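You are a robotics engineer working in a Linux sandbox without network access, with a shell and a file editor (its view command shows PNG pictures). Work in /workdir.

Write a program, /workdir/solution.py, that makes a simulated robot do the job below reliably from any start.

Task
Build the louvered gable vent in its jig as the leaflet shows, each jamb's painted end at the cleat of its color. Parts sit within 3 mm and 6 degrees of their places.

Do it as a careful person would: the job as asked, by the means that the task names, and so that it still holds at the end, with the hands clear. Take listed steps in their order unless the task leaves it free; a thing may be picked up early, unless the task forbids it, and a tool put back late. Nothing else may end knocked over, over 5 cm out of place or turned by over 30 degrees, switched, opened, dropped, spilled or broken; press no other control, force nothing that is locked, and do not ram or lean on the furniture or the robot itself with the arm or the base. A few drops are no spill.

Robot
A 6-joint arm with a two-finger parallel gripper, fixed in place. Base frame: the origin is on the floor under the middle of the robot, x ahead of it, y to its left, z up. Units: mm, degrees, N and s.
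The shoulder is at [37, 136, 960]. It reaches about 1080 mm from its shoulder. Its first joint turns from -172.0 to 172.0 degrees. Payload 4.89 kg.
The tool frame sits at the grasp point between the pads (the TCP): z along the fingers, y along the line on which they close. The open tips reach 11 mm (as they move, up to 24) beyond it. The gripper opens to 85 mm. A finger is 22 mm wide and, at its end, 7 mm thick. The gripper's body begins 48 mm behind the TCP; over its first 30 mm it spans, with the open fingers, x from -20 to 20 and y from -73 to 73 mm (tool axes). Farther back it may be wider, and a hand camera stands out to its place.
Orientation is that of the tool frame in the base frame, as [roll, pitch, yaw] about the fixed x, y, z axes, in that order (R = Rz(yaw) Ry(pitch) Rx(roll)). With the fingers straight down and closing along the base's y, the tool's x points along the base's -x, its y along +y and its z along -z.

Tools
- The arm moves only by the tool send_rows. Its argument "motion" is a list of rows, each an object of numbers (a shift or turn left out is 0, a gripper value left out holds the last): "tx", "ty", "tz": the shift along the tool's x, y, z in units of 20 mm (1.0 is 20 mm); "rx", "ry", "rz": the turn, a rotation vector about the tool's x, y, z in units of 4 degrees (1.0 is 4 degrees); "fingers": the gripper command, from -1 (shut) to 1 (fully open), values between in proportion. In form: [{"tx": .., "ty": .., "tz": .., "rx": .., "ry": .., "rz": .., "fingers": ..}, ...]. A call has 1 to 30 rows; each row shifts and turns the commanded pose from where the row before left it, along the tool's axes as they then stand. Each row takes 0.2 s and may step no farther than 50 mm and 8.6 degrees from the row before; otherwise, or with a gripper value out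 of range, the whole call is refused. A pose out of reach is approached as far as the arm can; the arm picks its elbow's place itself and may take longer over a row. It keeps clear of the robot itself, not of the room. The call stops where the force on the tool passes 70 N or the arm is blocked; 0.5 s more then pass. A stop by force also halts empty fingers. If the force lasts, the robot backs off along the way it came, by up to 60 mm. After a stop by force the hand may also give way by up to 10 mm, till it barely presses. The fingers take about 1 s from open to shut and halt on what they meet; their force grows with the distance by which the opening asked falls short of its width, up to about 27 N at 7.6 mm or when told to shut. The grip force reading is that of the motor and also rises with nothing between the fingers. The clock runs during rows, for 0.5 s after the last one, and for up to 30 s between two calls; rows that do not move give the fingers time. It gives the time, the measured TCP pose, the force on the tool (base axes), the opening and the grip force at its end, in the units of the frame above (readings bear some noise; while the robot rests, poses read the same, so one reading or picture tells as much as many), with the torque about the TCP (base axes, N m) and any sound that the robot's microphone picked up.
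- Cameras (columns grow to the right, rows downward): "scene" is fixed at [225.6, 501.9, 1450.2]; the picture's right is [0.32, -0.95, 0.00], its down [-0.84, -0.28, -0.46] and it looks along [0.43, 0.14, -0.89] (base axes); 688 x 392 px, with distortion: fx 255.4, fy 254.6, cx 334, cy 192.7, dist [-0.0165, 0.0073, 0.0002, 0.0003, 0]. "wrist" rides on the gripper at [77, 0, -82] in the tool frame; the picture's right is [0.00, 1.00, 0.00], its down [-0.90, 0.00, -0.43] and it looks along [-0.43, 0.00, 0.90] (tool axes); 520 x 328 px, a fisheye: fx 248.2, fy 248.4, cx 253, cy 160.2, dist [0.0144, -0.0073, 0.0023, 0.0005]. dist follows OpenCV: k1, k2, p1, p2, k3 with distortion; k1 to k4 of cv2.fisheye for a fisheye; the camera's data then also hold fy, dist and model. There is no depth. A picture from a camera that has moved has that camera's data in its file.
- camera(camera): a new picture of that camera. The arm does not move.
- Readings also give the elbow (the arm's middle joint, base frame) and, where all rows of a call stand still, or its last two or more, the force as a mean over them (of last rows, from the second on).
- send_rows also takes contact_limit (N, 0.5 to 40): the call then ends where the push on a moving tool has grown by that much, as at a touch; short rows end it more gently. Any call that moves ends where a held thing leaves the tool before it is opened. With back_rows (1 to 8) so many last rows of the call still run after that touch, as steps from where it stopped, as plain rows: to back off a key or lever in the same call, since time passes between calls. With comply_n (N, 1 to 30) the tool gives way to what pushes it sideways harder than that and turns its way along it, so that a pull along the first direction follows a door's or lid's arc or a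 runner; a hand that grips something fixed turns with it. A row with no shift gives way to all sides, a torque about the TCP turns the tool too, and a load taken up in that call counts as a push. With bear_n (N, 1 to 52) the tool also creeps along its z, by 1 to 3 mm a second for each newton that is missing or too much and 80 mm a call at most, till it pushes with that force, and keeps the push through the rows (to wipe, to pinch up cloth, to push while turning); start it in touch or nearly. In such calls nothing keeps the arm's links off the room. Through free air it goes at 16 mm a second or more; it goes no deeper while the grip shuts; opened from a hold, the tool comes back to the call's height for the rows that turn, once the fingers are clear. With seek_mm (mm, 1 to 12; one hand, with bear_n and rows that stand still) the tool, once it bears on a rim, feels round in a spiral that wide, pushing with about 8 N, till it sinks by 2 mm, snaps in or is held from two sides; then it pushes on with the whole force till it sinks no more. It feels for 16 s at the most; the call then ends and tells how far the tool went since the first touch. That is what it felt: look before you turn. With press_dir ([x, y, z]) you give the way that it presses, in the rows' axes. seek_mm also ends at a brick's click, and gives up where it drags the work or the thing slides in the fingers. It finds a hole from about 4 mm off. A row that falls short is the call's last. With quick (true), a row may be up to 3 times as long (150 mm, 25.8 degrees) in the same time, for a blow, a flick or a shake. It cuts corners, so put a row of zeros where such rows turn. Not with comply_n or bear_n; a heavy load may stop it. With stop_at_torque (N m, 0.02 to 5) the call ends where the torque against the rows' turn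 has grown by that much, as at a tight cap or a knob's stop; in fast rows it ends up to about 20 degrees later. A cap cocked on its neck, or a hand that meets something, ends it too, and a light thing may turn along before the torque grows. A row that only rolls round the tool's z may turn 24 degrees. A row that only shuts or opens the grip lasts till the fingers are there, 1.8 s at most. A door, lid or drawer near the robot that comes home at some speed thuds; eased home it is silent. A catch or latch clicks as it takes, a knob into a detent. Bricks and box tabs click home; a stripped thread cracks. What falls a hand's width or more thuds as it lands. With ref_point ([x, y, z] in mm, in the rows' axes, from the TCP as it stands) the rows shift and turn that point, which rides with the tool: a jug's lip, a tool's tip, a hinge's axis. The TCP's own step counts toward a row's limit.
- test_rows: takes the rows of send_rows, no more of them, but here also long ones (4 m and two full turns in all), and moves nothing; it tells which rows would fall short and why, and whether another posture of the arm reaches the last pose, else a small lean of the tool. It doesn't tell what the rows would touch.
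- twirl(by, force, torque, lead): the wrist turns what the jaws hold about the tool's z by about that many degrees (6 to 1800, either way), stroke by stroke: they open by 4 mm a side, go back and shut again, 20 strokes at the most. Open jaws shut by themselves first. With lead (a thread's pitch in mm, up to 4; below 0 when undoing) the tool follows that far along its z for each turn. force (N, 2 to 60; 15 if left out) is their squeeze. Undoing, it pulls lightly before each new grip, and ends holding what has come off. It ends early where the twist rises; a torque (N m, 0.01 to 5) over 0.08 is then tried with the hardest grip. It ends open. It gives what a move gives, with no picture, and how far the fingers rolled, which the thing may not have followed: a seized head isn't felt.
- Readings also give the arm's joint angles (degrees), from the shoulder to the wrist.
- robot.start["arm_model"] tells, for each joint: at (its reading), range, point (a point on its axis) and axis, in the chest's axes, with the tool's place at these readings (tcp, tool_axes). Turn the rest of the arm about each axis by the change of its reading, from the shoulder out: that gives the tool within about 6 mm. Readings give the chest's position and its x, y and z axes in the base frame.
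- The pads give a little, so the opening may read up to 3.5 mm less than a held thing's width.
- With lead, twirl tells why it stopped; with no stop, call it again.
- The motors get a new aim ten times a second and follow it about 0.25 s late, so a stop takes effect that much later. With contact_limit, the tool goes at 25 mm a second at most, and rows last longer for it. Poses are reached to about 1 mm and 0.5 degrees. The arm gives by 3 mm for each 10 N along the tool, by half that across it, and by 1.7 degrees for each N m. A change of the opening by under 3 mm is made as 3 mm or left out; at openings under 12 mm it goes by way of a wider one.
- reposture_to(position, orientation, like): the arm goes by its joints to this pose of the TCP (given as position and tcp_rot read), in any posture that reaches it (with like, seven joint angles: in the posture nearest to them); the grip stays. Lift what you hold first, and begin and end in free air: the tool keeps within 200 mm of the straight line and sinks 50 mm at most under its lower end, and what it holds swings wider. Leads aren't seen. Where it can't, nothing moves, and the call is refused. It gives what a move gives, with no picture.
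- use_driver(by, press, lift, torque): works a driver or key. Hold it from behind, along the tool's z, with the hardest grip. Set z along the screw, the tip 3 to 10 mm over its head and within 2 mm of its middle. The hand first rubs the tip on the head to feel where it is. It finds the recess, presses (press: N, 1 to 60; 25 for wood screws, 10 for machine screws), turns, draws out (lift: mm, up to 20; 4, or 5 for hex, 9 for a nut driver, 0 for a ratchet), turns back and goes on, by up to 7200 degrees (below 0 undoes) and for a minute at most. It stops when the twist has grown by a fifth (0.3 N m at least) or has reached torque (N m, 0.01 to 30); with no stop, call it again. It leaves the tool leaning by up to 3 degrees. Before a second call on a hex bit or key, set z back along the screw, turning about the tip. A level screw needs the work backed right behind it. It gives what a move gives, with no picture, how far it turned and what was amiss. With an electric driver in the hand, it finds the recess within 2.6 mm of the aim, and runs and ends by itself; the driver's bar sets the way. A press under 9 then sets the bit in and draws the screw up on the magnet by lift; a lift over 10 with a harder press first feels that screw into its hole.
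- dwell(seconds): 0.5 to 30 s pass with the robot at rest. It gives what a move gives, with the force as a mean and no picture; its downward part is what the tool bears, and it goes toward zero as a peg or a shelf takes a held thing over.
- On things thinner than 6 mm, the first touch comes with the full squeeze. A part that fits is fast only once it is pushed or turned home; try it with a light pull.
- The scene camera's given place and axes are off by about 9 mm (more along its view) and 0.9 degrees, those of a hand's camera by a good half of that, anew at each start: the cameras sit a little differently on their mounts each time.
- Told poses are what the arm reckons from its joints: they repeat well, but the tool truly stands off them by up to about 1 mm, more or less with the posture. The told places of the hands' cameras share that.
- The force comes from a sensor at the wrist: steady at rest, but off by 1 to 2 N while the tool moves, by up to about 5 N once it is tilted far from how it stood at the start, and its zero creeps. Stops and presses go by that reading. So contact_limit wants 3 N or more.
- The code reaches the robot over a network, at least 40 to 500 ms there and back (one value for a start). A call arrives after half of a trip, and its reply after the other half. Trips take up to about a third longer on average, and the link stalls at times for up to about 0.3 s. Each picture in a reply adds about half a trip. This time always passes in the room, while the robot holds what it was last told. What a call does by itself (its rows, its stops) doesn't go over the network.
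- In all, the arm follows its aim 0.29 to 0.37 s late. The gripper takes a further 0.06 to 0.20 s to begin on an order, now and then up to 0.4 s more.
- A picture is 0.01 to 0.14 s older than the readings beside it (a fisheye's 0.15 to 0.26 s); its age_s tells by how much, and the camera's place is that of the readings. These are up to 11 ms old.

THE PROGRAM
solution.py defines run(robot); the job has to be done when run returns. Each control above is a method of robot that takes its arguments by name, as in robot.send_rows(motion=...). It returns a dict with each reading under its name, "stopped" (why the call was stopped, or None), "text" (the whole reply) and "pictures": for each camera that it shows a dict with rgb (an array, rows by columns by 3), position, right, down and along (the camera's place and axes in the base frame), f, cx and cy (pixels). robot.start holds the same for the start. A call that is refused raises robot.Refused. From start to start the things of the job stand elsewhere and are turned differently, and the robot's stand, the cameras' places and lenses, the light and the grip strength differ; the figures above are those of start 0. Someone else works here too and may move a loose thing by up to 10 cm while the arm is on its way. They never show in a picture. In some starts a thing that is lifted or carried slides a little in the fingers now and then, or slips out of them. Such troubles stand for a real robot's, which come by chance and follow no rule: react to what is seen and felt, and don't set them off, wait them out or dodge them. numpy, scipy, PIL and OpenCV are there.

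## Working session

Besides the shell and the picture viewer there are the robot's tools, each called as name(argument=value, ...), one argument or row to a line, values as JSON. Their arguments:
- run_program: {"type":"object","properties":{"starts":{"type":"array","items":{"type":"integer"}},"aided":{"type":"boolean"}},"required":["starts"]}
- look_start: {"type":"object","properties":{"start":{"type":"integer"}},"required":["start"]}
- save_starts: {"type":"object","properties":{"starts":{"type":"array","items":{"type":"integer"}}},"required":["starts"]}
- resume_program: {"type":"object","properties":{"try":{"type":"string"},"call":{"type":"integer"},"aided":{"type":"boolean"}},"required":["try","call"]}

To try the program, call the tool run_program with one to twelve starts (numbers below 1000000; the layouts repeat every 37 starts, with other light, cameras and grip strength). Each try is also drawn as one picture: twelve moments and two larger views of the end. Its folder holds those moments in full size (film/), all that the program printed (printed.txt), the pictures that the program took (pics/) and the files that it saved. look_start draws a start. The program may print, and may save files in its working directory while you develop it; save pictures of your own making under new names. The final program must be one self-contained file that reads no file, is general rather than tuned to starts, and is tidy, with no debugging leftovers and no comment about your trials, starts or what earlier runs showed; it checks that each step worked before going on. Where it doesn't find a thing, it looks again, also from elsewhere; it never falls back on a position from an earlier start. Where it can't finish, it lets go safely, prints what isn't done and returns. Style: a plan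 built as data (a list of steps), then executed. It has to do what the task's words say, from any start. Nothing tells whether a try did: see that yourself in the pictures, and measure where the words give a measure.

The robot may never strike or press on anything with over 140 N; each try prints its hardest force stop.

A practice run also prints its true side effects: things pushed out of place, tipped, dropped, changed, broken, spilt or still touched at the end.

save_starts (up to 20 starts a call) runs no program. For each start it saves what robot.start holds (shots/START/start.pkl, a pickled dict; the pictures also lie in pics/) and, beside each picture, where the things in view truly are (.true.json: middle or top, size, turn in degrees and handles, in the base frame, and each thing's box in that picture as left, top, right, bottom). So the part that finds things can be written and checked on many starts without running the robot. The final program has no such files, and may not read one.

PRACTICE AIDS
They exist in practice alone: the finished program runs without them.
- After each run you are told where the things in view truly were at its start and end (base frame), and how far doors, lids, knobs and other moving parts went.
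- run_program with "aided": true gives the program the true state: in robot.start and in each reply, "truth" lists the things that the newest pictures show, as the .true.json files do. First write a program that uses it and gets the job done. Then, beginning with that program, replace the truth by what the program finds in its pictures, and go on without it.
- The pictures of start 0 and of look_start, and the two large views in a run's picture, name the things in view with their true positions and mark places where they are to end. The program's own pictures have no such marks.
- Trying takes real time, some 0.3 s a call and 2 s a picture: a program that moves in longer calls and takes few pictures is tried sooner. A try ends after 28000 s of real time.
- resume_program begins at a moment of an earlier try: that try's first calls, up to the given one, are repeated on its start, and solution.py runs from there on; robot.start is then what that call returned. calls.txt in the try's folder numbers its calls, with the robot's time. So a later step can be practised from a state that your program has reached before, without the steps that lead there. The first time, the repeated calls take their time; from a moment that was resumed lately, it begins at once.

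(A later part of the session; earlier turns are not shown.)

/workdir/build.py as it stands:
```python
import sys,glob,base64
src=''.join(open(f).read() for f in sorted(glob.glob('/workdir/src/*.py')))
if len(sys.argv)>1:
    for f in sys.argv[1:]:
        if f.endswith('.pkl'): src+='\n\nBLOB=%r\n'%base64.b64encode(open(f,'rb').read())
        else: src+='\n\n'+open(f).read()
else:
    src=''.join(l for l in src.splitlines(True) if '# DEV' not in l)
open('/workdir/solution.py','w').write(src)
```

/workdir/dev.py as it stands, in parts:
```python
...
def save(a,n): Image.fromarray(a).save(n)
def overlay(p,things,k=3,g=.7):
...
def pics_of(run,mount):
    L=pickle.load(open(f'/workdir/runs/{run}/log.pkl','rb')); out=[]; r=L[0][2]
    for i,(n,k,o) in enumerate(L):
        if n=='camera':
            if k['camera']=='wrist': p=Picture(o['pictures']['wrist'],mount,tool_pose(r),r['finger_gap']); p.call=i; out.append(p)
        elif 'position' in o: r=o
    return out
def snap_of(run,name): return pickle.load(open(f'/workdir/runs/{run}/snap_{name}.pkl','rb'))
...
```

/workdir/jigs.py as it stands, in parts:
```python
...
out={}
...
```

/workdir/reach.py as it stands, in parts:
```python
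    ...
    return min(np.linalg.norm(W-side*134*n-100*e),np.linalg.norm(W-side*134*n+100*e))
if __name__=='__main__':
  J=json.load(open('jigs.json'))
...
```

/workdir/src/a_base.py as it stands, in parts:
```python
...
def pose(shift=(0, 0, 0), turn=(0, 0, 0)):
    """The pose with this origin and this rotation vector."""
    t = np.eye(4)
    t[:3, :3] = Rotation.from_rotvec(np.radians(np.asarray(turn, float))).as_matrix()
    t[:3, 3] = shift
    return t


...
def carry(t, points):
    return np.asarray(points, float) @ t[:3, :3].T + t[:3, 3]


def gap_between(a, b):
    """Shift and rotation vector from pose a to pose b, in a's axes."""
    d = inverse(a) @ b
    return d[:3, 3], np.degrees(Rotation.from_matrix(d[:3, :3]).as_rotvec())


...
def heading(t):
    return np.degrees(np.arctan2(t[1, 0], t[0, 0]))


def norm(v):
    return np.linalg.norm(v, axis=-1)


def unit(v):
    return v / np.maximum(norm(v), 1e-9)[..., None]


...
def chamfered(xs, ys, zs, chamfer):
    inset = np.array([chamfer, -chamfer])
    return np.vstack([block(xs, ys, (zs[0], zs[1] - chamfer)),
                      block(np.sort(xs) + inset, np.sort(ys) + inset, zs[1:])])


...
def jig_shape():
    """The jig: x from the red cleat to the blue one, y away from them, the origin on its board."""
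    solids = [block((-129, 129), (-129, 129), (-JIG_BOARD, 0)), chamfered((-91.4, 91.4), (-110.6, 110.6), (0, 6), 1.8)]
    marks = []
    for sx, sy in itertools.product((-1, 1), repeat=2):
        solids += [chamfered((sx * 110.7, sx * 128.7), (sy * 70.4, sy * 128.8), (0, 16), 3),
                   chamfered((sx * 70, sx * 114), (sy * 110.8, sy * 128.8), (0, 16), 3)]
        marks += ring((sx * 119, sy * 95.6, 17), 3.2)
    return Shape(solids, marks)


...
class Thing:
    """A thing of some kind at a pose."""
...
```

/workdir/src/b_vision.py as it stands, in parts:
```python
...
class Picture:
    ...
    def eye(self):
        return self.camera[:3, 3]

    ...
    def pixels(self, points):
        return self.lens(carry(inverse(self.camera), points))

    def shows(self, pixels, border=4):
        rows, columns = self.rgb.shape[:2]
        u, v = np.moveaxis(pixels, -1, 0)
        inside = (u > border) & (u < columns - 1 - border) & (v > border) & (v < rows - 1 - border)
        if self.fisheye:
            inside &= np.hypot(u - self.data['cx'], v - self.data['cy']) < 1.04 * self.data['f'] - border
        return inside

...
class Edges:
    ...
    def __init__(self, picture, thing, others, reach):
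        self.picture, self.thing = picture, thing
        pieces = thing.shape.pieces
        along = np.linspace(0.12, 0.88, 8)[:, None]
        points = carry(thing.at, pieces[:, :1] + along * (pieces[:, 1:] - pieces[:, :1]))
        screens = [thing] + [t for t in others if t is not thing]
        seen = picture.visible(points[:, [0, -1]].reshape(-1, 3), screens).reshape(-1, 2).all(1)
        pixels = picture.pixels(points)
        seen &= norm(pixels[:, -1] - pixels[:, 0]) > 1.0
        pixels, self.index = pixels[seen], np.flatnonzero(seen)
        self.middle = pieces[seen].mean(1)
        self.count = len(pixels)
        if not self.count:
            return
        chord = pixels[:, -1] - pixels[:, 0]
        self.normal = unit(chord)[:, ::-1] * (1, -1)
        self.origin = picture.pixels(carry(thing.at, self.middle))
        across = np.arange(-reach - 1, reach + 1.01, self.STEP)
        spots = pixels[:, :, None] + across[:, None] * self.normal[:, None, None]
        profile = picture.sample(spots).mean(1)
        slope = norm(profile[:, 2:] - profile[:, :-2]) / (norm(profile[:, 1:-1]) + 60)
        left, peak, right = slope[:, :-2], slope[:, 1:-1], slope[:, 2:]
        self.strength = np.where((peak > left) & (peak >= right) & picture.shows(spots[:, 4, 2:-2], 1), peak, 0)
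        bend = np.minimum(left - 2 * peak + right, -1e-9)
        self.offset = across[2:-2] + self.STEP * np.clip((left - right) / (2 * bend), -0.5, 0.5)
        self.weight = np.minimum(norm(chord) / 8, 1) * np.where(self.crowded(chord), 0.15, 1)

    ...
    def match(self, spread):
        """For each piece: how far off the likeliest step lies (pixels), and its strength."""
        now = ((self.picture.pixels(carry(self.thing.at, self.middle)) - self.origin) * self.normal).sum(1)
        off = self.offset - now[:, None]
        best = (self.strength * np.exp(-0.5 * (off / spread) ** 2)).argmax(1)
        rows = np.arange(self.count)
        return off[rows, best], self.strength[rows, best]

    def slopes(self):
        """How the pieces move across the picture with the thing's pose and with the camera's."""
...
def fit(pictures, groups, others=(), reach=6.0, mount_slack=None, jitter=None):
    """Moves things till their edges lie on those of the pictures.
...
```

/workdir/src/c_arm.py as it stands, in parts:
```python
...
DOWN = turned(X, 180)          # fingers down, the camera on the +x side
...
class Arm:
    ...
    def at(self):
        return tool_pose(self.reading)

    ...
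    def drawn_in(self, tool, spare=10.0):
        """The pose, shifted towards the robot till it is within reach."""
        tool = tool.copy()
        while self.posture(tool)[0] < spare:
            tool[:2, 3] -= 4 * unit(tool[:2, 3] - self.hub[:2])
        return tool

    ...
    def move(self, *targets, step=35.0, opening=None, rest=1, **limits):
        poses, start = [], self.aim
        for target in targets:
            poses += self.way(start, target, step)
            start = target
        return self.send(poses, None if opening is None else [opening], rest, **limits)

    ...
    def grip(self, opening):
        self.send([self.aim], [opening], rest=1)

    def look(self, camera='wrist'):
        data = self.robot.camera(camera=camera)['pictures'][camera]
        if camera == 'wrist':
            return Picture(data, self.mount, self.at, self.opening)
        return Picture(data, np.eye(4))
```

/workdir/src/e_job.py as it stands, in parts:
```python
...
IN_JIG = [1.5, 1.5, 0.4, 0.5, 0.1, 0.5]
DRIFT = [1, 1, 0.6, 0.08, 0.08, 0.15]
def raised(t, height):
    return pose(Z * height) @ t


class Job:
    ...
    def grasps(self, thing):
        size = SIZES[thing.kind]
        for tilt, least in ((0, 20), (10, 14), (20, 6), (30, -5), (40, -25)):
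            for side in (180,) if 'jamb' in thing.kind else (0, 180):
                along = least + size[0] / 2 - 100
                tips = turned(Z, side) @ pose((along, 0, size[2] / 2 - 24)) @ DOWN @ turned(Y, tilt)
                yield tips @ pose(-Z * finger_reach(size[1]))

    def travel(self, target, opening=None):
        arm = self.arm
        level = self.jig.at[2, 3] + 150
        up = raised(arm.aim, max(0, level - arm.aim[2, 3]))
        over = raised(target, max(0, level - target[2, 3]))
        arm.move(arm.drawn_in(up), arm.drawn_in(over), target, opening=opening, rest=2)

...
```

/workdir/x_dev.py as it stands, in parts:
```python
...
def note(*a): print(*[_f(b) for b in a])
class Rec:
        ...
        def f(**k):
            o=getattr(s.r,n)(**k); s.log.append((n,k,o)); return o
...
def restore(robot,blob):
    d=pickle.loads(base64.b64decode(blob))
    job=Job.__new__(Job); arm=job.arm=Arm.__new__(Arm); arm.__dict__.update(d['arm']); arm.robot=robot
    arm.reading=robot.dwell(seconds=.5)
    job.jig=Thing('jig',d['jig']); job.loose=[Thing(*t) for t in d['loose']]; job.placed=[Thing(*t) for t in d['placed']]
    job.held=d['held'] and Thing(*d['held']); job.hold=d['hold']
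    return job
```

View /workdir/v/a.png

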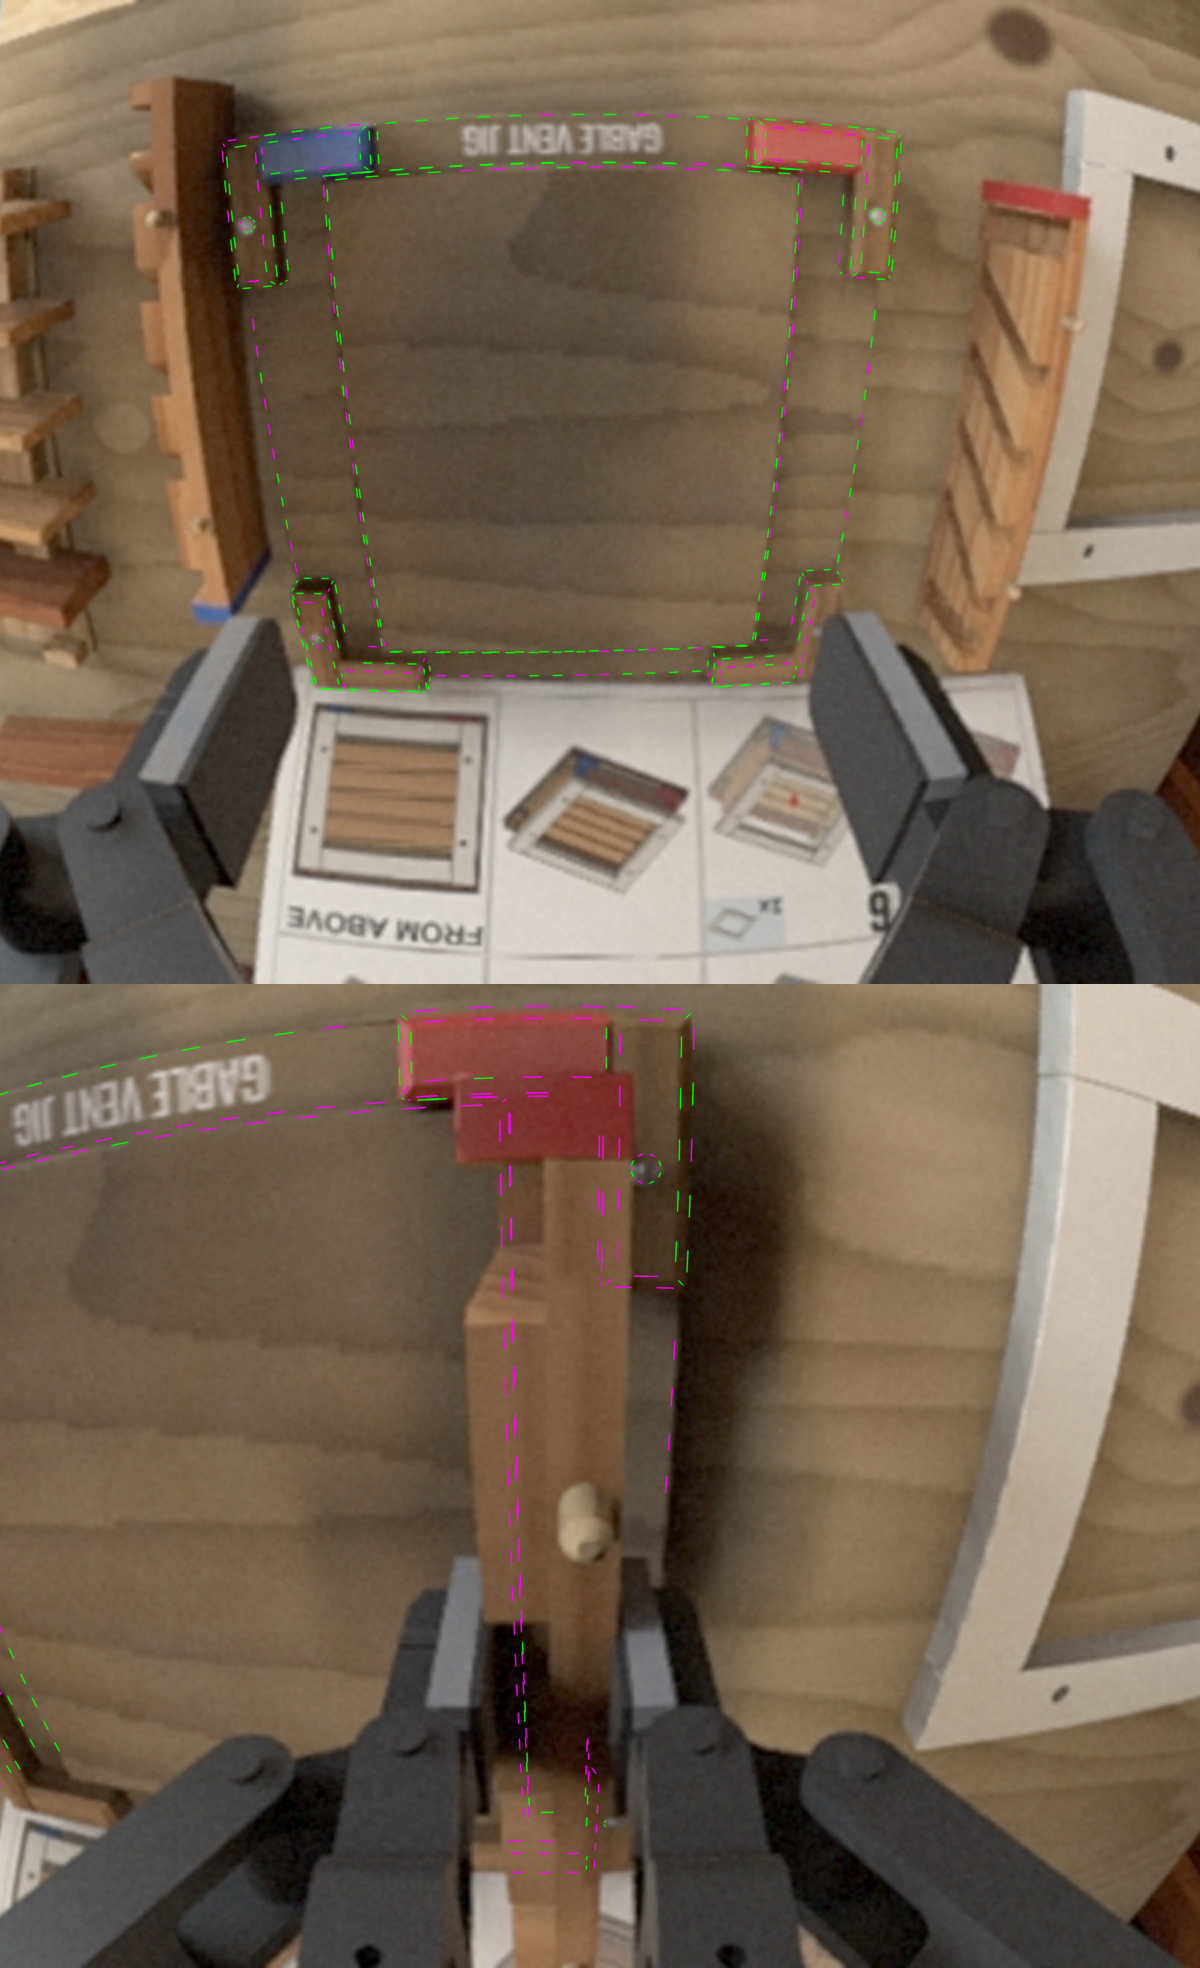

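```bash
cd /workdir && cat > t4.py <<'EOF'
from dev import *
d=snap_of('010_start0','survey'); P=pics_of('010_start0',d['arm']['mount'])
jig=Thing('jig',d['jig']); note(jig.at[:3,3],heading(jig.at))
red=Thing('red jamb',jig.at@pose((-101,0,28),Z*90)); blue=Thing('blue jamb',jig.at@pose((101,0,28),Z*90))
for i,ts in ((11,[red]),(12,[red]),(14,[red,blue])):
    j=Thing('jig',d['jig'])
    for t,x in zip((red,blue),(-101,101)): t.at=jig.at@pose((x,0,28),Z*90)
    for _ in range(2): f=fit([P[i]],[([j]+ts,DRIFT)]+[([t],IN_JIG) for t in ts],[j]+ts)
    note(i,f[j],gap_between(d['jig'],j.at))
    for t in ts: note('  ',f[t],gap_between(j.at,t.at),gap_between(d['jig'],t.at)[0],t.at[:3,3])
save(overlay(P[14],[j,red,blue],k=3),'v/a.png')
EOF
python3 t4.py
```

```text
(520.1 580.4 752.0) -40.7
11 (0.71 188.0) ((0.35 1.00 -0.11) (0.07 -0.11 0.02))
   (0.69 119.6) ((-101.5 -1.27 28.7) (-0.24 -0.24 90.1)) (-101.2 -0.34 28.4) (443.2 646.1 780.5)
12 (0.75 100.7) ((-0.31 -0.70 -0.04) (0.04 0.10 0.09))
   (0.80 34.6) ((-100.2 0.24 28.2) (0.05 0.12 89.7)) (-100.5 -0.65 28.3) (443.5 645.4 780.4)
14 (0.77 152.2) ((-0.61 0.79 0.14) (-0.04 0.00 0.10))
   (0.71 83.8) ((-101.0 -1.11 28.5) (-0.10 -0.12 90.1)) (-101.6 -0.47 28.7) (442.8 646.3 780.7)
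   (0.86 58.8) ((100.9 -0.60 28.8) (-0.25 -0.22 89.9)) (100.3 0.38 29.0) (596.5 515.4 780.9)
```

View /workdir/v/a.png

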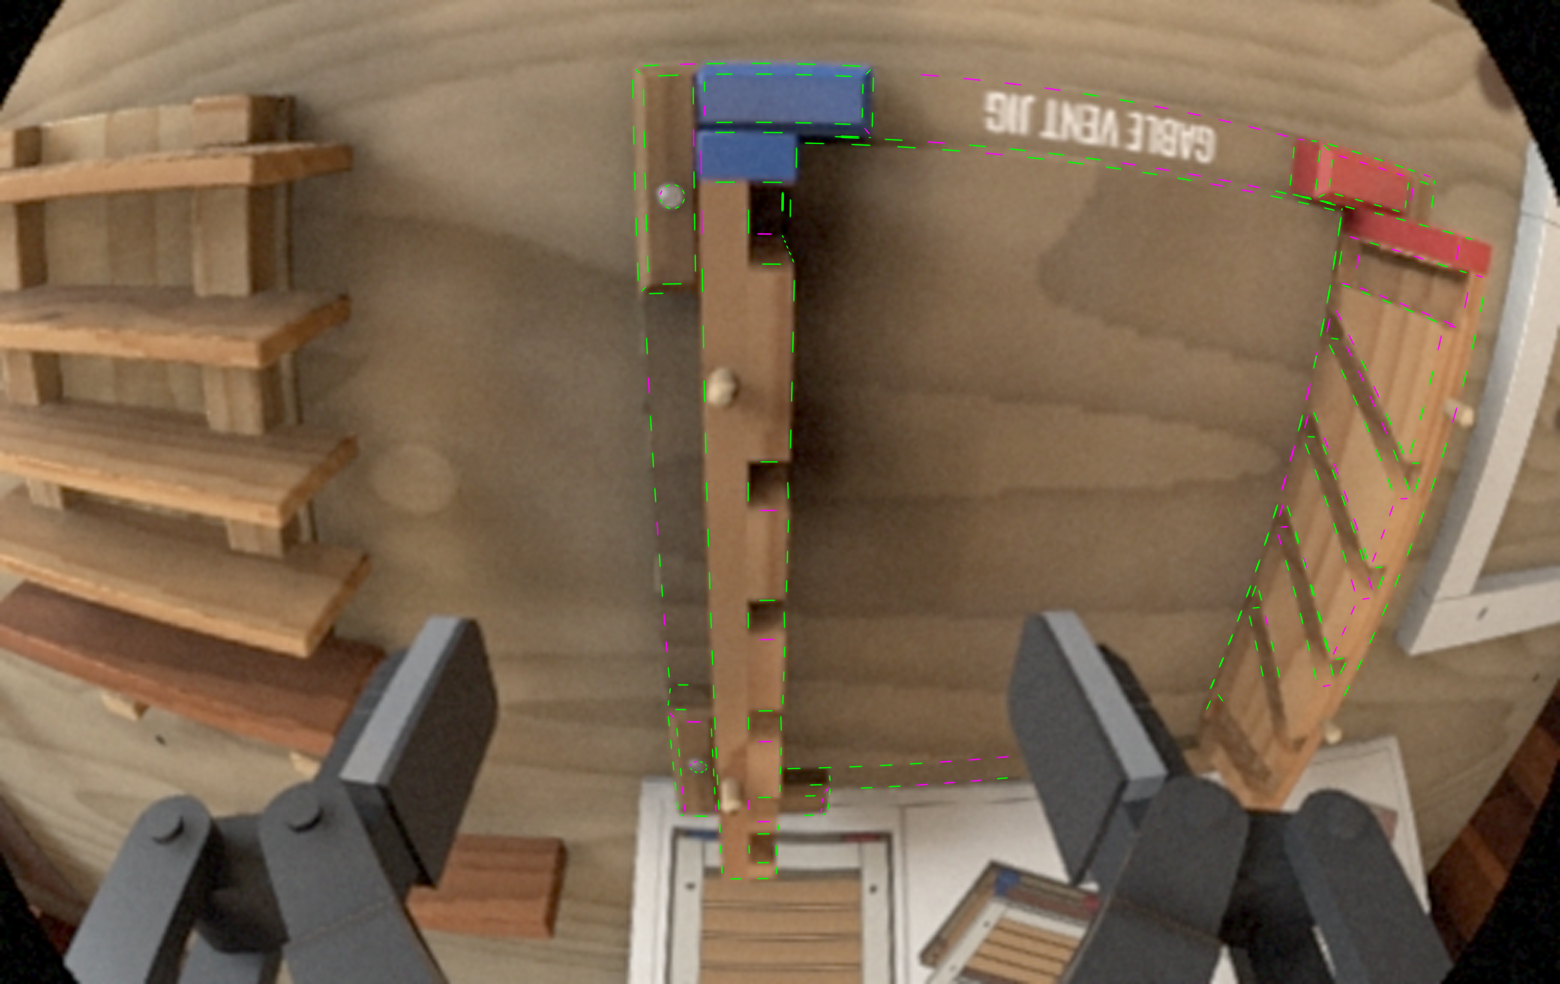

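```bash
cd /workdir && cat > x_t.py <<'EOF'
def run(robot):
    robot=Rec(robot); job=restore(robot,BLOB); arm=job.arm; J=job.jig.at
    try:
        arm.lag=np.eye(4)
        for t,x in zip(job.placed,(-101,101)): t.at=J@pose((x,0,28),Z*90)
        arm.move(raised(arm.aim,40))
        for x,y,az,h in [(100,-60,90,210),(0,-100,90,210),(-100,-60,90,200),(-100,40,90,200),(-130,-70,0,200),(-130,60,0,200),(0,70,0,200),(0,-70,0,200),(-20,-60,180,200),(-20,70,180,200),(130,70,180,200),(130,-70,180,200),(100,90,250,200),(-100,90,290,200),(0,90,290,240),(-100,-20,290,190)]:
            t=J@pose((x,y,h),Z*(az+180))@DOWN@pose((-77.8,0,81.8))
            arm.move(arm.drawn_in(t,20),rest=2,step=45); arm.look()
        jamb=job.placed[1]; g=jamb.at@next(job.grasps(jamb))
        job.travel(raised(g,50),34); arm.move(g,step=5); arm.grip(0)
        g=arm.at; arm.command=arm.at; arm.move(raised(g,2.5)); arm.look()
        for ax,ds in ((1,(0,1,2,3,4,2,0,-1,-2,-3,-4,-2,0)),(0,(1,2,3,4,2,0,-1,-2,-3,-4,-2,0))):
            for d in ds:
                arm.move(pose(J[:3,ax]*d)@raised(g,2.5),rest=3)
                note(ax,d,J[:3,:3].T@(arm.at[:3,3]-g[:3,3]),gap_between(g,arm.at)[1],J[:3,:3].T@arm.reading['force'],J[:3,:3].T@arm.reading['ft_torque'])
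                if abs(d)==4: arm.look()
    finally: robot.save()
EOF
python3 build.py x_dev.py runs/010_start0/snap_jambs.pkl x_t.py
```

```text
(no output)
```

resume_program(
  try="010_start0",
  call=75,
)

```text
start 0: the program ran to its end; ended at 309 s after 72 calls; force stops 0; side effects: gv right is still touched; picture: runs/011_start0/film.png
truly, at the start (base frame, mm): red tipped jamb middle [371.0, 702.0, 773.0], turned -40.0 degrees; blue tipped jamb middle [603.0, 451.0, 773.0], turned 136.0 degrees; louver slat middle [677.0, 279.0, 772.0], turned -49.0 degrees; louver slat middle [711.0, 309.0, 772.0], turned -49.0 degrees; louver slat middle [746.0, 340.0, 772.0], turned -49.0 degrees; louver slat middle [780.0, 370.0, 772.0], turned -49.0 degrees; thick frame rail middle [815.0, 400.0, 771.0], turned -49.0 degrees; thick frame rail middle [866.0, 542.0, 765.0], turned -35.0 degrees; face frame middle [235.0, 776.0, 747.0], turned -131.0 degrees; slat stand middle [763.0, 355.0, 751.0], turned -49.0 degrees
truly, at the end (base frame, mm): red tipped jamb middle [443.0, 646.0, 785.0], turned -41.0 degrees; blue tipped jamb middle [598.0, 515.0, 787.0], turned -41.0 degrees; louver slat middle [677.0, 279.0, 772.0], turned -49.0 degrees; louver slat middle [711.0, 309.0, 772.0], turned -49.0 degrees; louver slat middle [746.0, 340.0, 772.0], turned -49.0 degrees; louver slat middle [780.0, 370.0, 772.0], turned -49.0 degrees; thick frame rail middle [815.0, 400.0, 771.0], turned -49.0 degrees; thick frame rail middle [866.0, 542.0, 765.0], turned -35.0 degrees; face frame middle [235.0, 776.0, 747.0], turned -131.0 degrees; slat stand middle [763.0, 355.0, 751.0], turned -49.0 degrees; leaflet middle [633.0, 802.0, 873.0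], turned -45.0 degrees
1 0 (0.07 -0.08 2.20) (0.00 0.00 -0.00) (0.25 -0.44 -0.30) (0.01 0.05 0.02)
1 1 (0.29 0.11 2.20) (-0.10 0.00 0.00) (-0.71 -2.71 0.39) (0.01 0.07 0.02)
1 2 (0.02 0.28 2.30) (-0.00 0.10 0.10) (0.04 -4.97 0.79) (-0.02 0.02 -0.02)
1 3 (0.10 0.34 2.40) (0.10 0.20 0.10) (0.01 -7.10 0.98) (-0.11 0.09 0.02)
1 4 (0.17 0.41 2.40) (0.10 0.30 0.10) (-1.69 -9.87 2.07) (-0.13 0.06 0.05)
1 2 (0.10 0.34 2.20) (0.20 0.30 0.10) (-0.51 -7.41 0.68) (-0.12 0.06 0.02)
1 0 (0.09 0.20 1.80) (0.30 -0.00 0.10) (0.37 -0.74 -0.80) (-0.11 0.07 -0.02)
1 -1 (0.35 -1.03 2.40) (0.20 -0.20 0.20) (-0.69 1.12 -1.00) (0.05 0.05 -0.04)
1 -2 (0.34 -1.17 2.80) (0.20 -0.50 0.20) (-0.68 4.02 0.11) (0.16 0.11 -0.04)
1 -3 (0.16 -1.58 3.40) (0.30 -0.80 0.20) (0.07 6.38 -0.88) (0.28 0.06 -0.03)
1 -4 (0.30 -1.59 3.50) (0.10 -0.80 0.20) (-1.43 7.98 0.52) (0.29 0.14 -0.07)
1 -2 (0.25 -1.38 3.10) (0.20 -0.50 0.20) (-0.74 5.02 0.01) (0.16 0.14 -0.05)
1 0 (0.26 -0.31 2.10) (0.10 -0.10 0.20) (-1.59 -1.22 -0.50) (-0.02 0.16 -0.03)
0 1 (0.26 -0.31 2.10) (0.10 -0.10 0.20) (-1.66 -1.29 -0.40) (0.02 0.16 -0.02)
0 2 (0.55 -0.19 2.20) (-0.30 -0.10 0.20) (-5.41 -0.29 0.40) (-0.01 0.33 -0.03)
0 3 (0.62 -0.27 2.20) (-0.30 -0.10 0.20) (-6.12 -0.23 0.20) (0.05 0.34 -0.04)
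0 4 (0.84 -0.21 2.20) (-0.60 -0.10 0.20) (-9.04 -1.28 0.50) (0.09 0.50 -0.05)
0 2 (0.48 -0.26 2.10) (-0.20 -0.10 0.20) (-4.86 -2.32 0.40) (0.10 0.27 -0.03)
0 0 (0.20 -0.23 2.00) (0.20 -0.10 0.20) (-0.81 -0.43 -0.00) (0.02 0.15 -0.03)
0 -1 (-0.62 0.26 1.80) (0.30 -0.10 0.20) (0.97 -2.06 -0.21) (0.10 0.08 -0.02)
0 -2 (-1.13 0.08 2.30) (0.60 -0.20 0.20) (3.48 0.09 -1.50) (0.08 -0.03 -0.01)
0 -3 (-1.02 -0.35 2.40) (0.70 -0.20 0.20) (3.73 0.56 -0.20) (0.01 -0.11 -0.00)
0 -4 (-1.23 -0.27 2.40) (0.80 -0.20 0.20) (5.41 -0.63 -0.40) (0.06 -0.15 -0.00)
0 -2 (-0.80 -0.30 2.40) (0.40 -0.20 0.20) (2.72 -0.57 -0.00) (0.07 0.05 -0.02)
0 0 (0.15 0.12 2.00) (0.20 -0.10 0.20) (-0.45 -1.17 -0.30) (0.05 0.12 -0.02)
```

```bash
cd /workdir && cat > metro.py <<'EOF'
from dev import *
def lines_of(shape):
    P=shape.pieces; d=unit(P[:,1]-P[:,0]); lab=-np.ones(len(P),int); out=[]
    for i in range(len(P)):
        if lab[i]>=0: continue
        same=(np.abs(d@d[i])>.999)&(norm(np.cross(P[:,0]-P[i,0],d[i]))<.01)
        lab[same]=len(out); out.append((P[same].mean((0,1)),d[i],P[same]))
    return lab,out
def report(edges,kinds,minn=6):
    for kind in kinds:
        E=[e for e in edges if e.thing.kind==kind]
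        if not E: continue
        lab,L=lines_of(E[0].thing.shape); rows=[[] for _ in L]
        for e in E:
            off,st=e.match(1.2); J=e.slopes()[0][:,:3]
            for i,o,s,j,w in zip(e.index,off,st,J,e.weight):
                if s>.03 and w>.3 and abs(o)<2.5: rows[lab[i]].append((*j,o,min(s,.12)/.12))
        print(kind)
        for (c,d,P),r in zip(L,rows):
            if len(r)<minn: continue
            r=np.array(r); A,b,w=r[:,:3],r[:,3],r[:,4]; x=np.zeros(3)
            for _ in range(6):
                ww=w/(1+((b-A@x)/.5)**2); N=(A.T*ww)@A/.3**2+np.eye(3)/3**2; x=np.linalg.solve(N,(A.T*ww)@b/.3**2)
            sd=np.sqrt(np.diag(np.linalg.inv(N)))
            if np.sort(sd)[0]<.15: print('  ',np.round(c,1),'dir',np.round(np.abs(d),1),len(r),' '.join('%s%+.2f(%.2f)'%(n,v,s) for n,v,s in zip('xyz',x,sd) if s<.6))
if __name__=='__main__':
    d=snap_of('010_start0','jambs'); m=d['arm']['mount']; P0=pics_of('010_start0',m); P1=pics_of('011_start0',m)[:16]
    jig=Thing('jig',snap_of('010_start0','survey')['jig']); loose=[Thing(*t) for t in d['loose']]
    red=Thing('red jamb',jig.at@pose((-101,0,28),Z*90)); blue=Thing('blue jamb',jig.at@pose((101,0,28),Z*90))
    T=[jig,red,blue]+loose
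    for _ in range(2): f=fit(P1+P0[14:],[([t],[2,2,1,.3,.3,1]) for t in T],reach=4,mount_slack=[5,5,5,1,1,1],jitter=[.4]*3+[.07]*3)
    note(gap_between(np.eye(4),m)); note(jig.at[:3,3])
    for t in T: note(t.kind,f[t],gap_between(jig.at,t.at))
    report(fit.edges,['jig','red jamb','blue jamb'],8)
EOF
python3 metro.py
```

```text
((1.20 1.81 3.16) (0.00 0.22 0.42))
(520.2 580.5 751.8)
jig (0.75 1963.9) ((0.00 -0.00 0.00) (-0.00 0.00 0.00))
red jamb (0.75 1187.4) ((-101.0 -0.71 28.5) (-0.24 -0.28 90.0))
blue jamb (0.78 1240.5) ((100.8 0.38 28.2) (-0.48 -0.51 90.0))
slat (0.85 86.0) ((317.0 -127.9 18.7) (-0.27 0.30 -8.25))
slat (0.83 135.7) ((323.1 -81.7 19.9) (0.09 -0.17 -8.02))
slat (0.81 187.2) ((329.4 -35.8 20.0) (0.12 -0.27 -7.91))
slat (0.83 191.9) ((335.9 9.88 20.3) (0.19 -0.40 -8.05))
rail (0.83 140.4) ((342.0 55.7 18.3) (1.05 0.05 -8.03))
rail (0.82 94.6) ((288.9 197.6 13.3) (0.77 -0.61 5.19))
frame (0.87 647.6) ((-344.6 -38.4 -3.51) (-0.41 0.17 -90.1))
jig
   [-129.   -0.    0.] dir [0. 1. 0.] 63 x-0.01(0.11)
   [ -0. 129.   0.] dir [1. 0. 0.] 143 y+0.17(0.07) z+0.58(0.13)
   [129.  -0.   0.] dir [0. 1. 0.] 50 x-0.03(0.10)
   [-89.6  -0.    6. ] dir [0. 1. 0.] 86 x-0.39(0.05) z-0.01(0.11)
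   [ -0.  108.8   6. ] dir [1. 0. 0.] 55 y-0.77(0.14) z+0.81(0.19)
   [-128.7    0.    13. ] dir [0. 1. 0.] 35 x+0.40(0.10)
   [-125.7    0.    16. ] dir [0. 1. 0.] 33 x+0.55(0.09) z-0.08(0.40)
   [   0.  -128.8   13. ] dir [1. 0. 0.] 35 y+0.25(0.10) z-0.60(0.40)
   [   0.  -125.8   16. ] dir [1. 0. 0.] 42 y+0.74(0.12) z+0.31(0.19)
   [  0.  -73.4  16. ] dir [1. 0. 0.] 8 y+0.45(0.11) z+0.52(0.32)
   [-113.7    0.    16. ] dir [0. 1. 0.] 32 x+0.57(0.05)
   [-111.    0.   16.] dir [0. 1. 0.] 15 x-0.25(0.10) z+0.28(0.28)
   [   0.  -113.8   16. ] dir [1. 0. 0.] 50 y+0.34(0.07) z+0.13(0.16)
   [-73.   0.  16.] dir [0. 1. 0.] 27 x-0.18(0.08) z+0.06(0.22)
   [   0.  -110.8   13. ] dir [1. 0. 0.] 30 y+0.07(0.12) z-0.36(0.21)
   [-70.   0.  13.] dir [0. 1. 0.] 38 x+0.30(0.06) z+0.42(0.13)
   [ 0.  70.4 13. ] dir [1. 0. 0.] 10 y-0.62(0.13) z+0.37(0.26)
   [  0.  125.8  16. ] dir [1. 0. 0.] 45 y-0.03(0.14) z-0.72(0.19)
   [  0.  128.8  13. ] dir [1. 0. 0.] 36 y-0.59(0.14) z-0.25(0.29)
   [  0.  110.8  13. ] dir [1. 0. 0.] 28 y-0.32(0.13) z+0.07(0.21)
   [  0.  113.8  16. ] dir [1. 0. 0.] 42 y-0.36(0.10) z-0.16(0.22)
   [113.7   0.   16. ] dir [0. 1. 0.] 47 x-0.41(0.05) z-0.40(0.40)
   [125.7   0.   16. ] dir [0. 1. 0.] 36 x-0.57(0.06) z-0.73(0.46)
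   [70.  0. 13.] dir [0. 1. 0.] 38 x-0.18(0.07) z-0.16(0.15)
   [73.  0. 16.] dir [0. 1. 0.] 29 x-0.25(0.08) z-0.33(0.18)
   [111.   0.  16.] dir [0. 1. 0.] 19 x+0.94(0.12) z-0.49(0.22)
red jamb
   [-100.4    0.    28. ] dir [0. 1. 0.] 18 x-0.57(0.12) z+0.04(0.20)
   [-110.    0.   28.] dir [0. 1. 0.] 19 x-0.15(0.13) z-0.05(0.20)
   [11.6  0.  28. ] dir [1. 0. 0.] 54 y-0.35(0.06) z+0.14(0.10)
   [-0.  9. 28.] dir [1. 0. 0.] 190 y+0.14(0.02) z-0.02(0.06)
   [-110.    -9.    -1.7] dir [0. 0. 1.] 33 x-0.32(0.10) y-0.24(0.15)
   [-11.6  -9.  -22. ] dir [1. 0. 0.] 46 y-0.46(0.15) z+0.13(0.27)
   [110.   -9.   -1.7] dir [0. 0. 1.] 29 x+0.37(0.11) y-0.17(0.16)
   [-0.6 -9.  28. ] dir [1. 0. 0.] 112 y-0.35(0.02) z+0.06(0.08)
   [-100.4   -9.     3. ] dir [0. 0. 1.] 37 x+0.68(0.08) y+0.30(0.08)
   [-100.4    0.     3. ] dir [0. 0. 1.] 16 x+0.20(0.12) y-0.53(0.12)
   [-84.2  -9.    3. ] dir [0. 0. 1.] 25 x+0.17(0.11) y-0.79(0.14)
   [-47.6  -9.    3. ] dir [0.6 0.  0.8] 37 y-0.21(0.07)
   [-23.4  -9.    3. ] dir [0.6 0.  0.8] 41 y-0.20(0.12)
   [-5.9 -4.5 28. ] dir [0. 1. 0.] 13 x-0.03(0.08) z-0.21(0.17)
   [-11.6  -9.    3. ] dir [0.6 0.  0.8] 44 y-0.11(0.07)
   [12.6 -9.   3. ] dir [0.6 0.  0.8] 35 y-0.44(0.12)
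   [30.1 -4.5 28. ] dir [0. 1. 0.] 11 x-0.07(0.09) z-0.05(0.21)
   [24.4 -9.   3. ] dir [0.6 0.  0.8] 44 y-0.19(0.06)
   [48.6 -9.   3. ] dir [0.6 0.  0.8] 33 y-0.59(0.12)
   [66.1 -4.5 28. ] dir [0. 1. 0.] 10 x+0.07(0.09) z-0.30(0.26)
   [60.4 -9.   3. ] dir [0.6 0.  0.8] 44 y-0.26(0.07)
   [84.2 -9.   3. ] dir [0. 0. 1.] 23 x+0.10(0.09) y-0.43(0.16)
   [84.2 -4.5 28. ] dir [0. 1. 0.] 10 x-1.01(0.10) z-0.32(0.29)
   [100.4  -9.    3. ] dir [0. 0. 1.] 28 x-0.47(0.09) y-0.25(0.07)
   [100.4   0.    3. ] dir [0. 0. 1.] 9 x+0.21(0.21) y-0.18(0.14)
blue jamb
   [-100.4    0.    28. ] dir [0. 1. 0.] 16 x-0.68(0.09) z+0.47(0.18)
   [-110.    0.   28.] dir [0. 1. 0.] 17 x-0.57(0.10) z-0.13(0.18)
   [-0. -9. 28.] dir [1. 0. 0.] 185 y-0.17(0.03) z+0.52(0.06)
   [11.6  0.  28. ] dir [1. 0. 0.] 67 y+0.28(0.04) z+0.01(0.07)
   [110.   0.  28.] dir [0. 1. 0.] 22 x-0.19(0.14) z+0.04(0.21)
   [-110.     9.    -1.7] dir [0. 0. 1.] 27 x-0.13(0.13) y-0.19(0.15)
   [110.    9.   -1.7] dir [0. 0. 1.] 34 x+0.19(0.10) y-0.18(0.15)
   [-0.6  9.  28. ] dir [1. 0. 0.] 191 y+0.31(0.02) z+0.15(0.04)
   [-100.4    9.     3. ] dir [0. 0. 1.] 29 x+0.39(0.09) y-0.20(0.10)
   [-84.2   4.5  28. ] dir [0. 1. 0.] 9 x-0.03(0.11) z+0.05(0.22)
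   [-84.2   9.    3. ] dir [0. 0. 1.] 27 x-0.01(0.09) y+0.45(0.16)
   [-41.9   4.5  28. ] dir [0. 1. 0.] 11 x+0.15(0.08) z-0.05(0.21)
   [-30.1   4.5  28. ] dir [0. 1. 0.] 9 x-1.20(0.09) z-0.34(0.18)
   [-47.6   9.    3. ] dir [0.6 0.  0.8] 35 y+0.25(0.09)
   [-5.9  4.5 28. ] dir [0. 1. 0.] 13 x+0.28(0.08) z-0.06(0.18)
   [-23.4   9.    3. ] dir [0.6 0.  0.8] 45 y+0.66(0.13)
   [-11.6   9.    3. ] dir [0.6 0.  0.8] 46 y+0.17(0.08)
   [30.1  4.5 28. ] dir [0. 1. 0.] 12 x+0.29(0.08) z+0.04(0.16)
   [12.6  9.   3. ] dir [0.6 0.  0.8] 42 y+0.58(0.13)
   [24.4  9.   3. ] dir [0.6 0.  0.8] 52 y+0.23(0.07)
   [66.1  4.5 28. ] dir [0. 1. 0.] 12 x+0.19(0.09) z+0.12(0.19)
   [77.9  4.5 28. ] dir [0. 1. 0.] 9 x-1.06(0.15) z-0.93(0.32)
   [60.4  9.   3. ] dir [0.6 0.  0.8] 48 y+0.28(0.08)
   [84.2  4.5 28. ] dir [0. 1. 0.] 10 x-0.65(0.13) z+0.23(0.23)
   [84.2  9.   3. ] dir [0. 0. 1.] 26 x-0.12(0.09) y+0.39(0.19)
   [100.4   0.    3. ] dir [0. 0. 1.] 18 x-0.53(0.15) y+0.58(0.22)
   [100.4   9.    3. ] dir [0. 0. 1.] 25 x-0.48(0.10) y-0.02(0.13)
```

```bash
cd /workdir && python3 - <<'EOF'
import re
s=open('src/b_vision.py').read()
s=s.replace("""        slope = norm(profile[:, 2:] - profile[:, :-2]) / (norm(profile[:, 1:-1]) + 60)
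""","""        slope = norm(profile[:, 2:] - profile[:, :-2])
""")
s=s.replace("""        self.strength = np.where((peak > left) & (peak >= right) & picture.shows(spots[:, 4, 2:-2], 1), peak, 0)
""","""        is_step = (peak > left) & (peak >= right) & picture.shows(spots[:, 4, 2:-2], 1)
        self.strength = is_step * peak / (norm(profile[:, 2:-2]) + 60)
""")
open('src/b_vision.py','w').write(s)
s=open('src/a_base.py').read()
s=s.replace("""chamfered((-91.4, 91.4), (-110.6, 110.6), (0, 6), 1.8)]""","""chamfered((-91.5, 91.5), (-110.5, 110.5), (0, 6), 1.8)]""")
s=s.replace("""chamfered((sx * 110.7, sx * 128.7), (sy * 70.4, sy * 128.8), (0, 16), 3)""","""chamfered((sx * 110.5, sx * 128.5), (sy * 70, sy * 128.5), (0, 16), 3)""")
s=s.replace("""chamfered((sx * 70, sx * 114), (sy * 110.8, sy * 128.8), (0, 16), 3)""","""chamfered((sx * 70, sx * 114), (sy * 110.5, sy * 128.5), (0, 16), 3)""")
open('src/a_base.py','w').write(s)
s=open('metro.py').read()
s=s.replace("""for _ in range(2): f=fit(P1+P0[14:],[([t],[2,2,1,.3,.3,1]) for t in T],""","""for _ in range(2): f=fit(P1+P0[14:],[([jig,red,blue],[2,2,1,.1,.1,1])]+[([t],[1,1,.01,.01,.01,1]) for t in T[1:3]]+[([t],[2,2,1,.01,.01,1]) for t in T[3:]],""")
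s=s.replace("if np.sort(sd)[0]<.15:","if np.sort(sd)[0]<.13:")
open('metro.py','w').write(s)
EOF
python3 metro.py
```

```text
((1.22 1.90 3.24) (0.01 0.21 0.44))
(520.2 580.4 752.1)
jig (0.77 1913.7) ((-0.00 0.00 0.00) (0.00 -0.00 0.00))
red jamb (0.80 1197.7) ((-101.1 -0.62 28.0) (0.00 -0.01 90.0))
blue jamb (0.82 1304.2) ((100.6 0.38 28.0) (-0.00 -0.01 90.0))
slat (0.83 89.9) ((316.6 -127.5 19.4) (-1.06 0.21 -7.90))
slat (0.79 136.2) ((322.9 -81.7 19.8) (-0.37 -0.02 -7.99))
slat (0.78 186.8) ((329.1 -35.8 19.7) (-0.36 -0.02 -7.87))
slat (0.82 194.2) ((335.6 9.79 19.8) (0.18 -0.08 -7.98))
rail (0.80 150.5) ((341.6 55.6 18.5) (1.54 0.04 -7.94))
rail (0.78 94.6) ((288.4 197.2 12.6) (0.81 0.00 5.36))
frame (0.86 658.7) ((-344.4 -38.3 -4.43) (-0.02 0.06 -90.2))
jig
   [ -0. 129.   0.] dir [1. 0. 0.] 143 y+0.17(0.07) z+0.26(0.14)
   [129.  -0.   0.] dir [0. 1. 0.] 50 x-0.08(0.10)
   [-89.7  -0.    6. ] dir [0. 1. 0.] 89 x-0.43(0.05) z-0.56(0.11)
   [-125.5    0.    16. ] dir [0. 1. 0.] 30 x+0.44(0.09) z-0.14(0.39)
   [   0.  -128.5   13. ] dir [1. 0. 0.] 34 y+0.27(0.10) z-0.29(0.40)
   [   0.  -125.5   16. ] dir [1. 0. 0.] 43 y+0.53(0.12) z+0.15(0.18)
   [  0. -73.  16.] dir [1. 0. 0.] 9 y+0.14(0.11) z+0.43(0.31)
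   [-113.5    0.    16. ] dir [0. 1. 0.] 32 x+0.45(0.05)
   [   0.  -113.5   16. ] dir [1. 0. 0.] 48 y+0.07(0.07) z+0.06(0.15)
   [-73.   0.  16.] dir [0. 1. 0.] 12 x-0.08(0.11) z-0.05(0.30)
   [-70.   0.  13.] dir [0. 1. 0.] 38 x+0.16(0.06) z+0.19(0.13)
   [ 0. 70. 13.] dir [1. 0. 0.] 10 y-0.09(0.12) z+0.24(0.25)
   [  0.  125.5  16. ] dir [1. 0. 0.] 45 y-0.09(0.12) z-0.27(0.18)
   [  0.  128.5  13. ] dir [1. 0. 0.] 35 y-0.42(0.13) z+0.16(0.28)
   [  0.  113.5  16. ] dir [1. 0. 0.] 43 y+0.10(0.09) z-0.30(0.22)
   [113.5   0.   16. ] dir [0. 1. 0.] 46 x-0.11(0.05) z-0.41(0.37)
   [125.5   0.   16. ] dir [0. 1. 0.] 35 x-0.39(0.07)
   [70.  0. 13.] dir [0. 1. 0.] 39 x-0.10(0.07) z-0.18(0.15)
   [73.  0. 16.] dir [0. 1. 0.] 12 x-0.17(0.10) z-0.35(0.24)
red jamb
   [-100.4    0.    28. ] dir [0. 1. 0.] 18 x-0.48(0.12) z+0.41(0.19)
   [-110.    0.   28.] dir [0. 1. 0.] 19 x-0.04(0.12) z+0.28(0.19)
   [11.6  0.  28. ] dir [1. 0. 0.] 55 y-0.17(0.05) z+0.41(0.10)
   [-0.  9. 28.] dir [1. 0. 0.] 190 y+0.04(0.02) z+0.18(0.06)
   [-110.    -9.    -1.7] dir [0. 0. 1.] 29 x-0.18(0.10) y-0.16(0.15)
   [110.   -9.   -1.7] dir [0. 0. 1.] 29 x+0.26(0.10) y-0.15(0.15)
   [-0.6 -9.  28. ] dir [1. 0. 0.] 112 y-0.18(0.02) z+0.25(0.08)
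   [-100.4   -9.     3. ] dir [0. 0. 1.] 37 x+0.69(0.08) y+0.04(0.08)
   [-100.4    0.     3. ] dir [0. 0. 1.] 17 x+0.16(0.12) y-0.23(0.11)
   [-84.2  -9.    3. ] dir [0. 0. 1.] 25 x+0.25(0.10) y-0.32(0.14)
   [-47.6  -9.    3. ] dir [0.6 0.  0.8] 37 y-0.13(0.07)
   [-23.4  -9.    3. ] dir [0.6 0.  0.8] 41 y-0.22(0.12)
   [-5.9 -4.5 28. ] dir [0. 1. 0.] 13 x-0.09(0.08) z+0.19(0.17)
   [-11.6  -9.    3. ] dir [0.6 0.  0.8] 45 y-0.08(0.07)
   [12.6 -9.   3. ] dir [0.6 0.  0.8] 35 y-0.38(0.11)
   [30.1 -4.5 28. ] dir [0. 1. 0.] 11 x-0.11(0.08) z+0.30(0.20)
   [24.4 -9.   3. ] dir [0.6 0.  0.8] 44 y-0.12(0.06)
   [48.6 -9.   3. ] dir [0.6 0.  0.8] 33 y-0.47(0.12)
   [66.1 -4.5 28. ] dir [0. 1. 0.] 10 x-0.01(0.09) z+0.01(0.26)
   [60.4 -9.   3. ] dir [0.6 0.  0.8] 44 y-0.15(0.06)
   [84.2 -9.   3. ] dir [0. 0. 1.] 24 x+0.03(0.09) y-0.35(0.15)
   [84.2 -4.5 28. ] dir [0. 1. 0.] 10 x-1.10(0.10) z+0.00(0.28)
   [100.4  -9.    3. ] dir [0. 0. 1.] 26 x-0.26(0.09) y-0.19(0.07)
blue jamb
   [-100.4    0.    28. ] dir [0. 1. 0.] 16 x-0.56(0.08) z+0.44(0.16)
   [-110.    0.   28.] dir [0. 1. 0.] 17 x-0.28(0.10) z+0.25(0.19)
   [-0. -9. 28.] dir [1. 0. 0.] 186 y+0.02(0.03) z+0.32(0.06)
   [11.6  0.  28. ] dir [1. 0. 0.] 67 y+0.20(0.04) z+0.06(0.07)
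   [-110.     9.    -1.7] dir [0. 0. 1.] 26 x-0.14(0.12) y+0.09(0.15)
   [110.    9.   -1.7] dir [0. 0. 1.] 34 x+0.20(0.10) y-0.01(0.14)
   [-0.6  9.  28. ] dir [1. 0. 0.] 190 y+0.24(0.02) z+0.06(0.04)
   [-100.4    9.     3. ] dir [0. 0. 1.] 29 x+0.42(0.09) y-0.14(0.09)
   [-84.2   4.5  28. ] dir [0. 1. 0.] 9 x+0.58(0.13) z-0.03(0.23)
   [-84.2   9.    3. ] dir [0. 0. 1.] 28 x+0.15(0.09) y+0.20(0.16)
   [-41.9   4.5  28. ] dir [0. 1. 0.] 11 x-0.06(0.08) z-0.00(0.20)
   [-47.6   0.    3. ] dir [0.6 0.  0.8] 26 y+0.25(0.12)
   [-30.1   4.5  28. ] dir [0. 1. 0.] 12 x-0.89(0.09) z-0.62(0.18)
   [-47.6   9.    3. ] dir [0.6 0.  0.8] 38 y+0.19(0.09)
   [-5.9  4.5 28. ] dir [0. 1. 0.] 13 x+0.01(0.08) z-0.03(0.17)
   [-23.4   9.    3. ] dir [0.6 0.  0.8] 45 y+0.42(0.12)
   [-11.6   0.    3. ] dir [0.6 0.  0.8] 32 y+0.20(0.11)
   [ 5.9  4.5 28. ] dir [0. 1. 0.] 11 x-1.57(0.10) z-0.43(0.20)
   [-11.6   9.    3. ] dir [0.6 0.  0.8] 44 y+0.12(0.08)
   [30.1  4.5 28. ] dir [0. 1. 0.] 12 x+0.05(0.08) z+0.05(0.16)
   [24.4  0.   3. ] dir [0.6 0.  0.8] 28 y+0.11(0.09)
   [41.9  4.5 28. ] dir [0. 1. 0.] 9 x-1.33(0.10) z-0.00(0.23)
   [24.4  9.   3. ] dir [0.6 0.  0.8] 52 y+0.19(0.07)
   [66.1  4.5 28. ] dir [0. 1. 0.] 12 x-0.01(0.09) z+0.07(0.19)
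   [60.4  0.   3. ] dir [0.6 0.  0.8] 26 y+0.11(0.11)
   [77.9  4.5 28. ] dir [0. 1. 0.] 12 x-1.00(0.13) z-0.99(0.30)
   [60.4  9.   3. ] dir [0.6 0.  0.8] 48 y+0.24(0.08)
   [84.2  4.5 28. ] dir [0. 1. 0.] 10 x-0.97(0.12) z+0.13(0.22)
   [84.2  9.   3. ] dir [0. 0. 1.] 24 x-0.16(0.10) y+0.18(0.26)
   [100.4   0.    3. ] dir [0. 0. 1.] 21 x-0.01(0.12) y-0.06(0.14)
   [100.4   9.    3. ] dir [0. 0. 1.] 23 x-0.35(0.09) y+0.20(0.11)
```

```bash
cd /workdir && cat > t4.py <<'EOF'
from metro import *
d=snap_of('010_start0','jambs'); m=d['arm']['mount']; P1=pics_of('011_start0',m)
m[:]=pose((1.22,1.9,3.24),(0.01,.21,.44))
J=snap_of('010_start0','survey')['jig']
blue=J@pose((100.6,0.38,28),Z*90); red=J@pose((-101.1,-.62,28),Z*90)
def ortho(p,T,o,ex,ey,xr,yr,res):
    xs=np.arange(*xr,res); ys=np.arange(yr[1],yr[0],-res)
    W=carry(T,np.array(o)+xs[None,:,None]*ex+ys[:,None,None]*ey)
    uv=p.pixels(W).astype(np.float32); im=cv2.remap(p.data['rgb'],uv[...,0],uv[...,1],cv2.INTER_CUBIC)
    im=(255*(im/255.)**.7).astype(np.uint8)
    for x in range(-110,111,5):
        if xr[0]<x<xr[1]:
            c=int((x-xr[0])/res); cv2.line(im,(c,0),(c,8+8*(x%10==0)),(0,255,0),1)
            if x%10==0: cv2.putText(im,str(x),(c-14,30),0,.4,(0,255,0),1)
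    return im
ims=[ortho(P1[16],blue,(0,0,28),X,Y,(-115,-20),(-12,12),.07),
     ortho(P1[7],blue,(0,9,0),X,Z,(-115,-20),(5,35),.07),ortho(P1[6],blue,(0,9,0),X,Z,(20,115),(5,35),.07),ortho(P1[10],blue,(0,0,28),X,Y,(20,115),(-12,12),.07)]
save(np.vstack([i[:,:1355] for i in ims]),'v/a.png')
EOF
python3 t4.py
```

```text
(no output)
```

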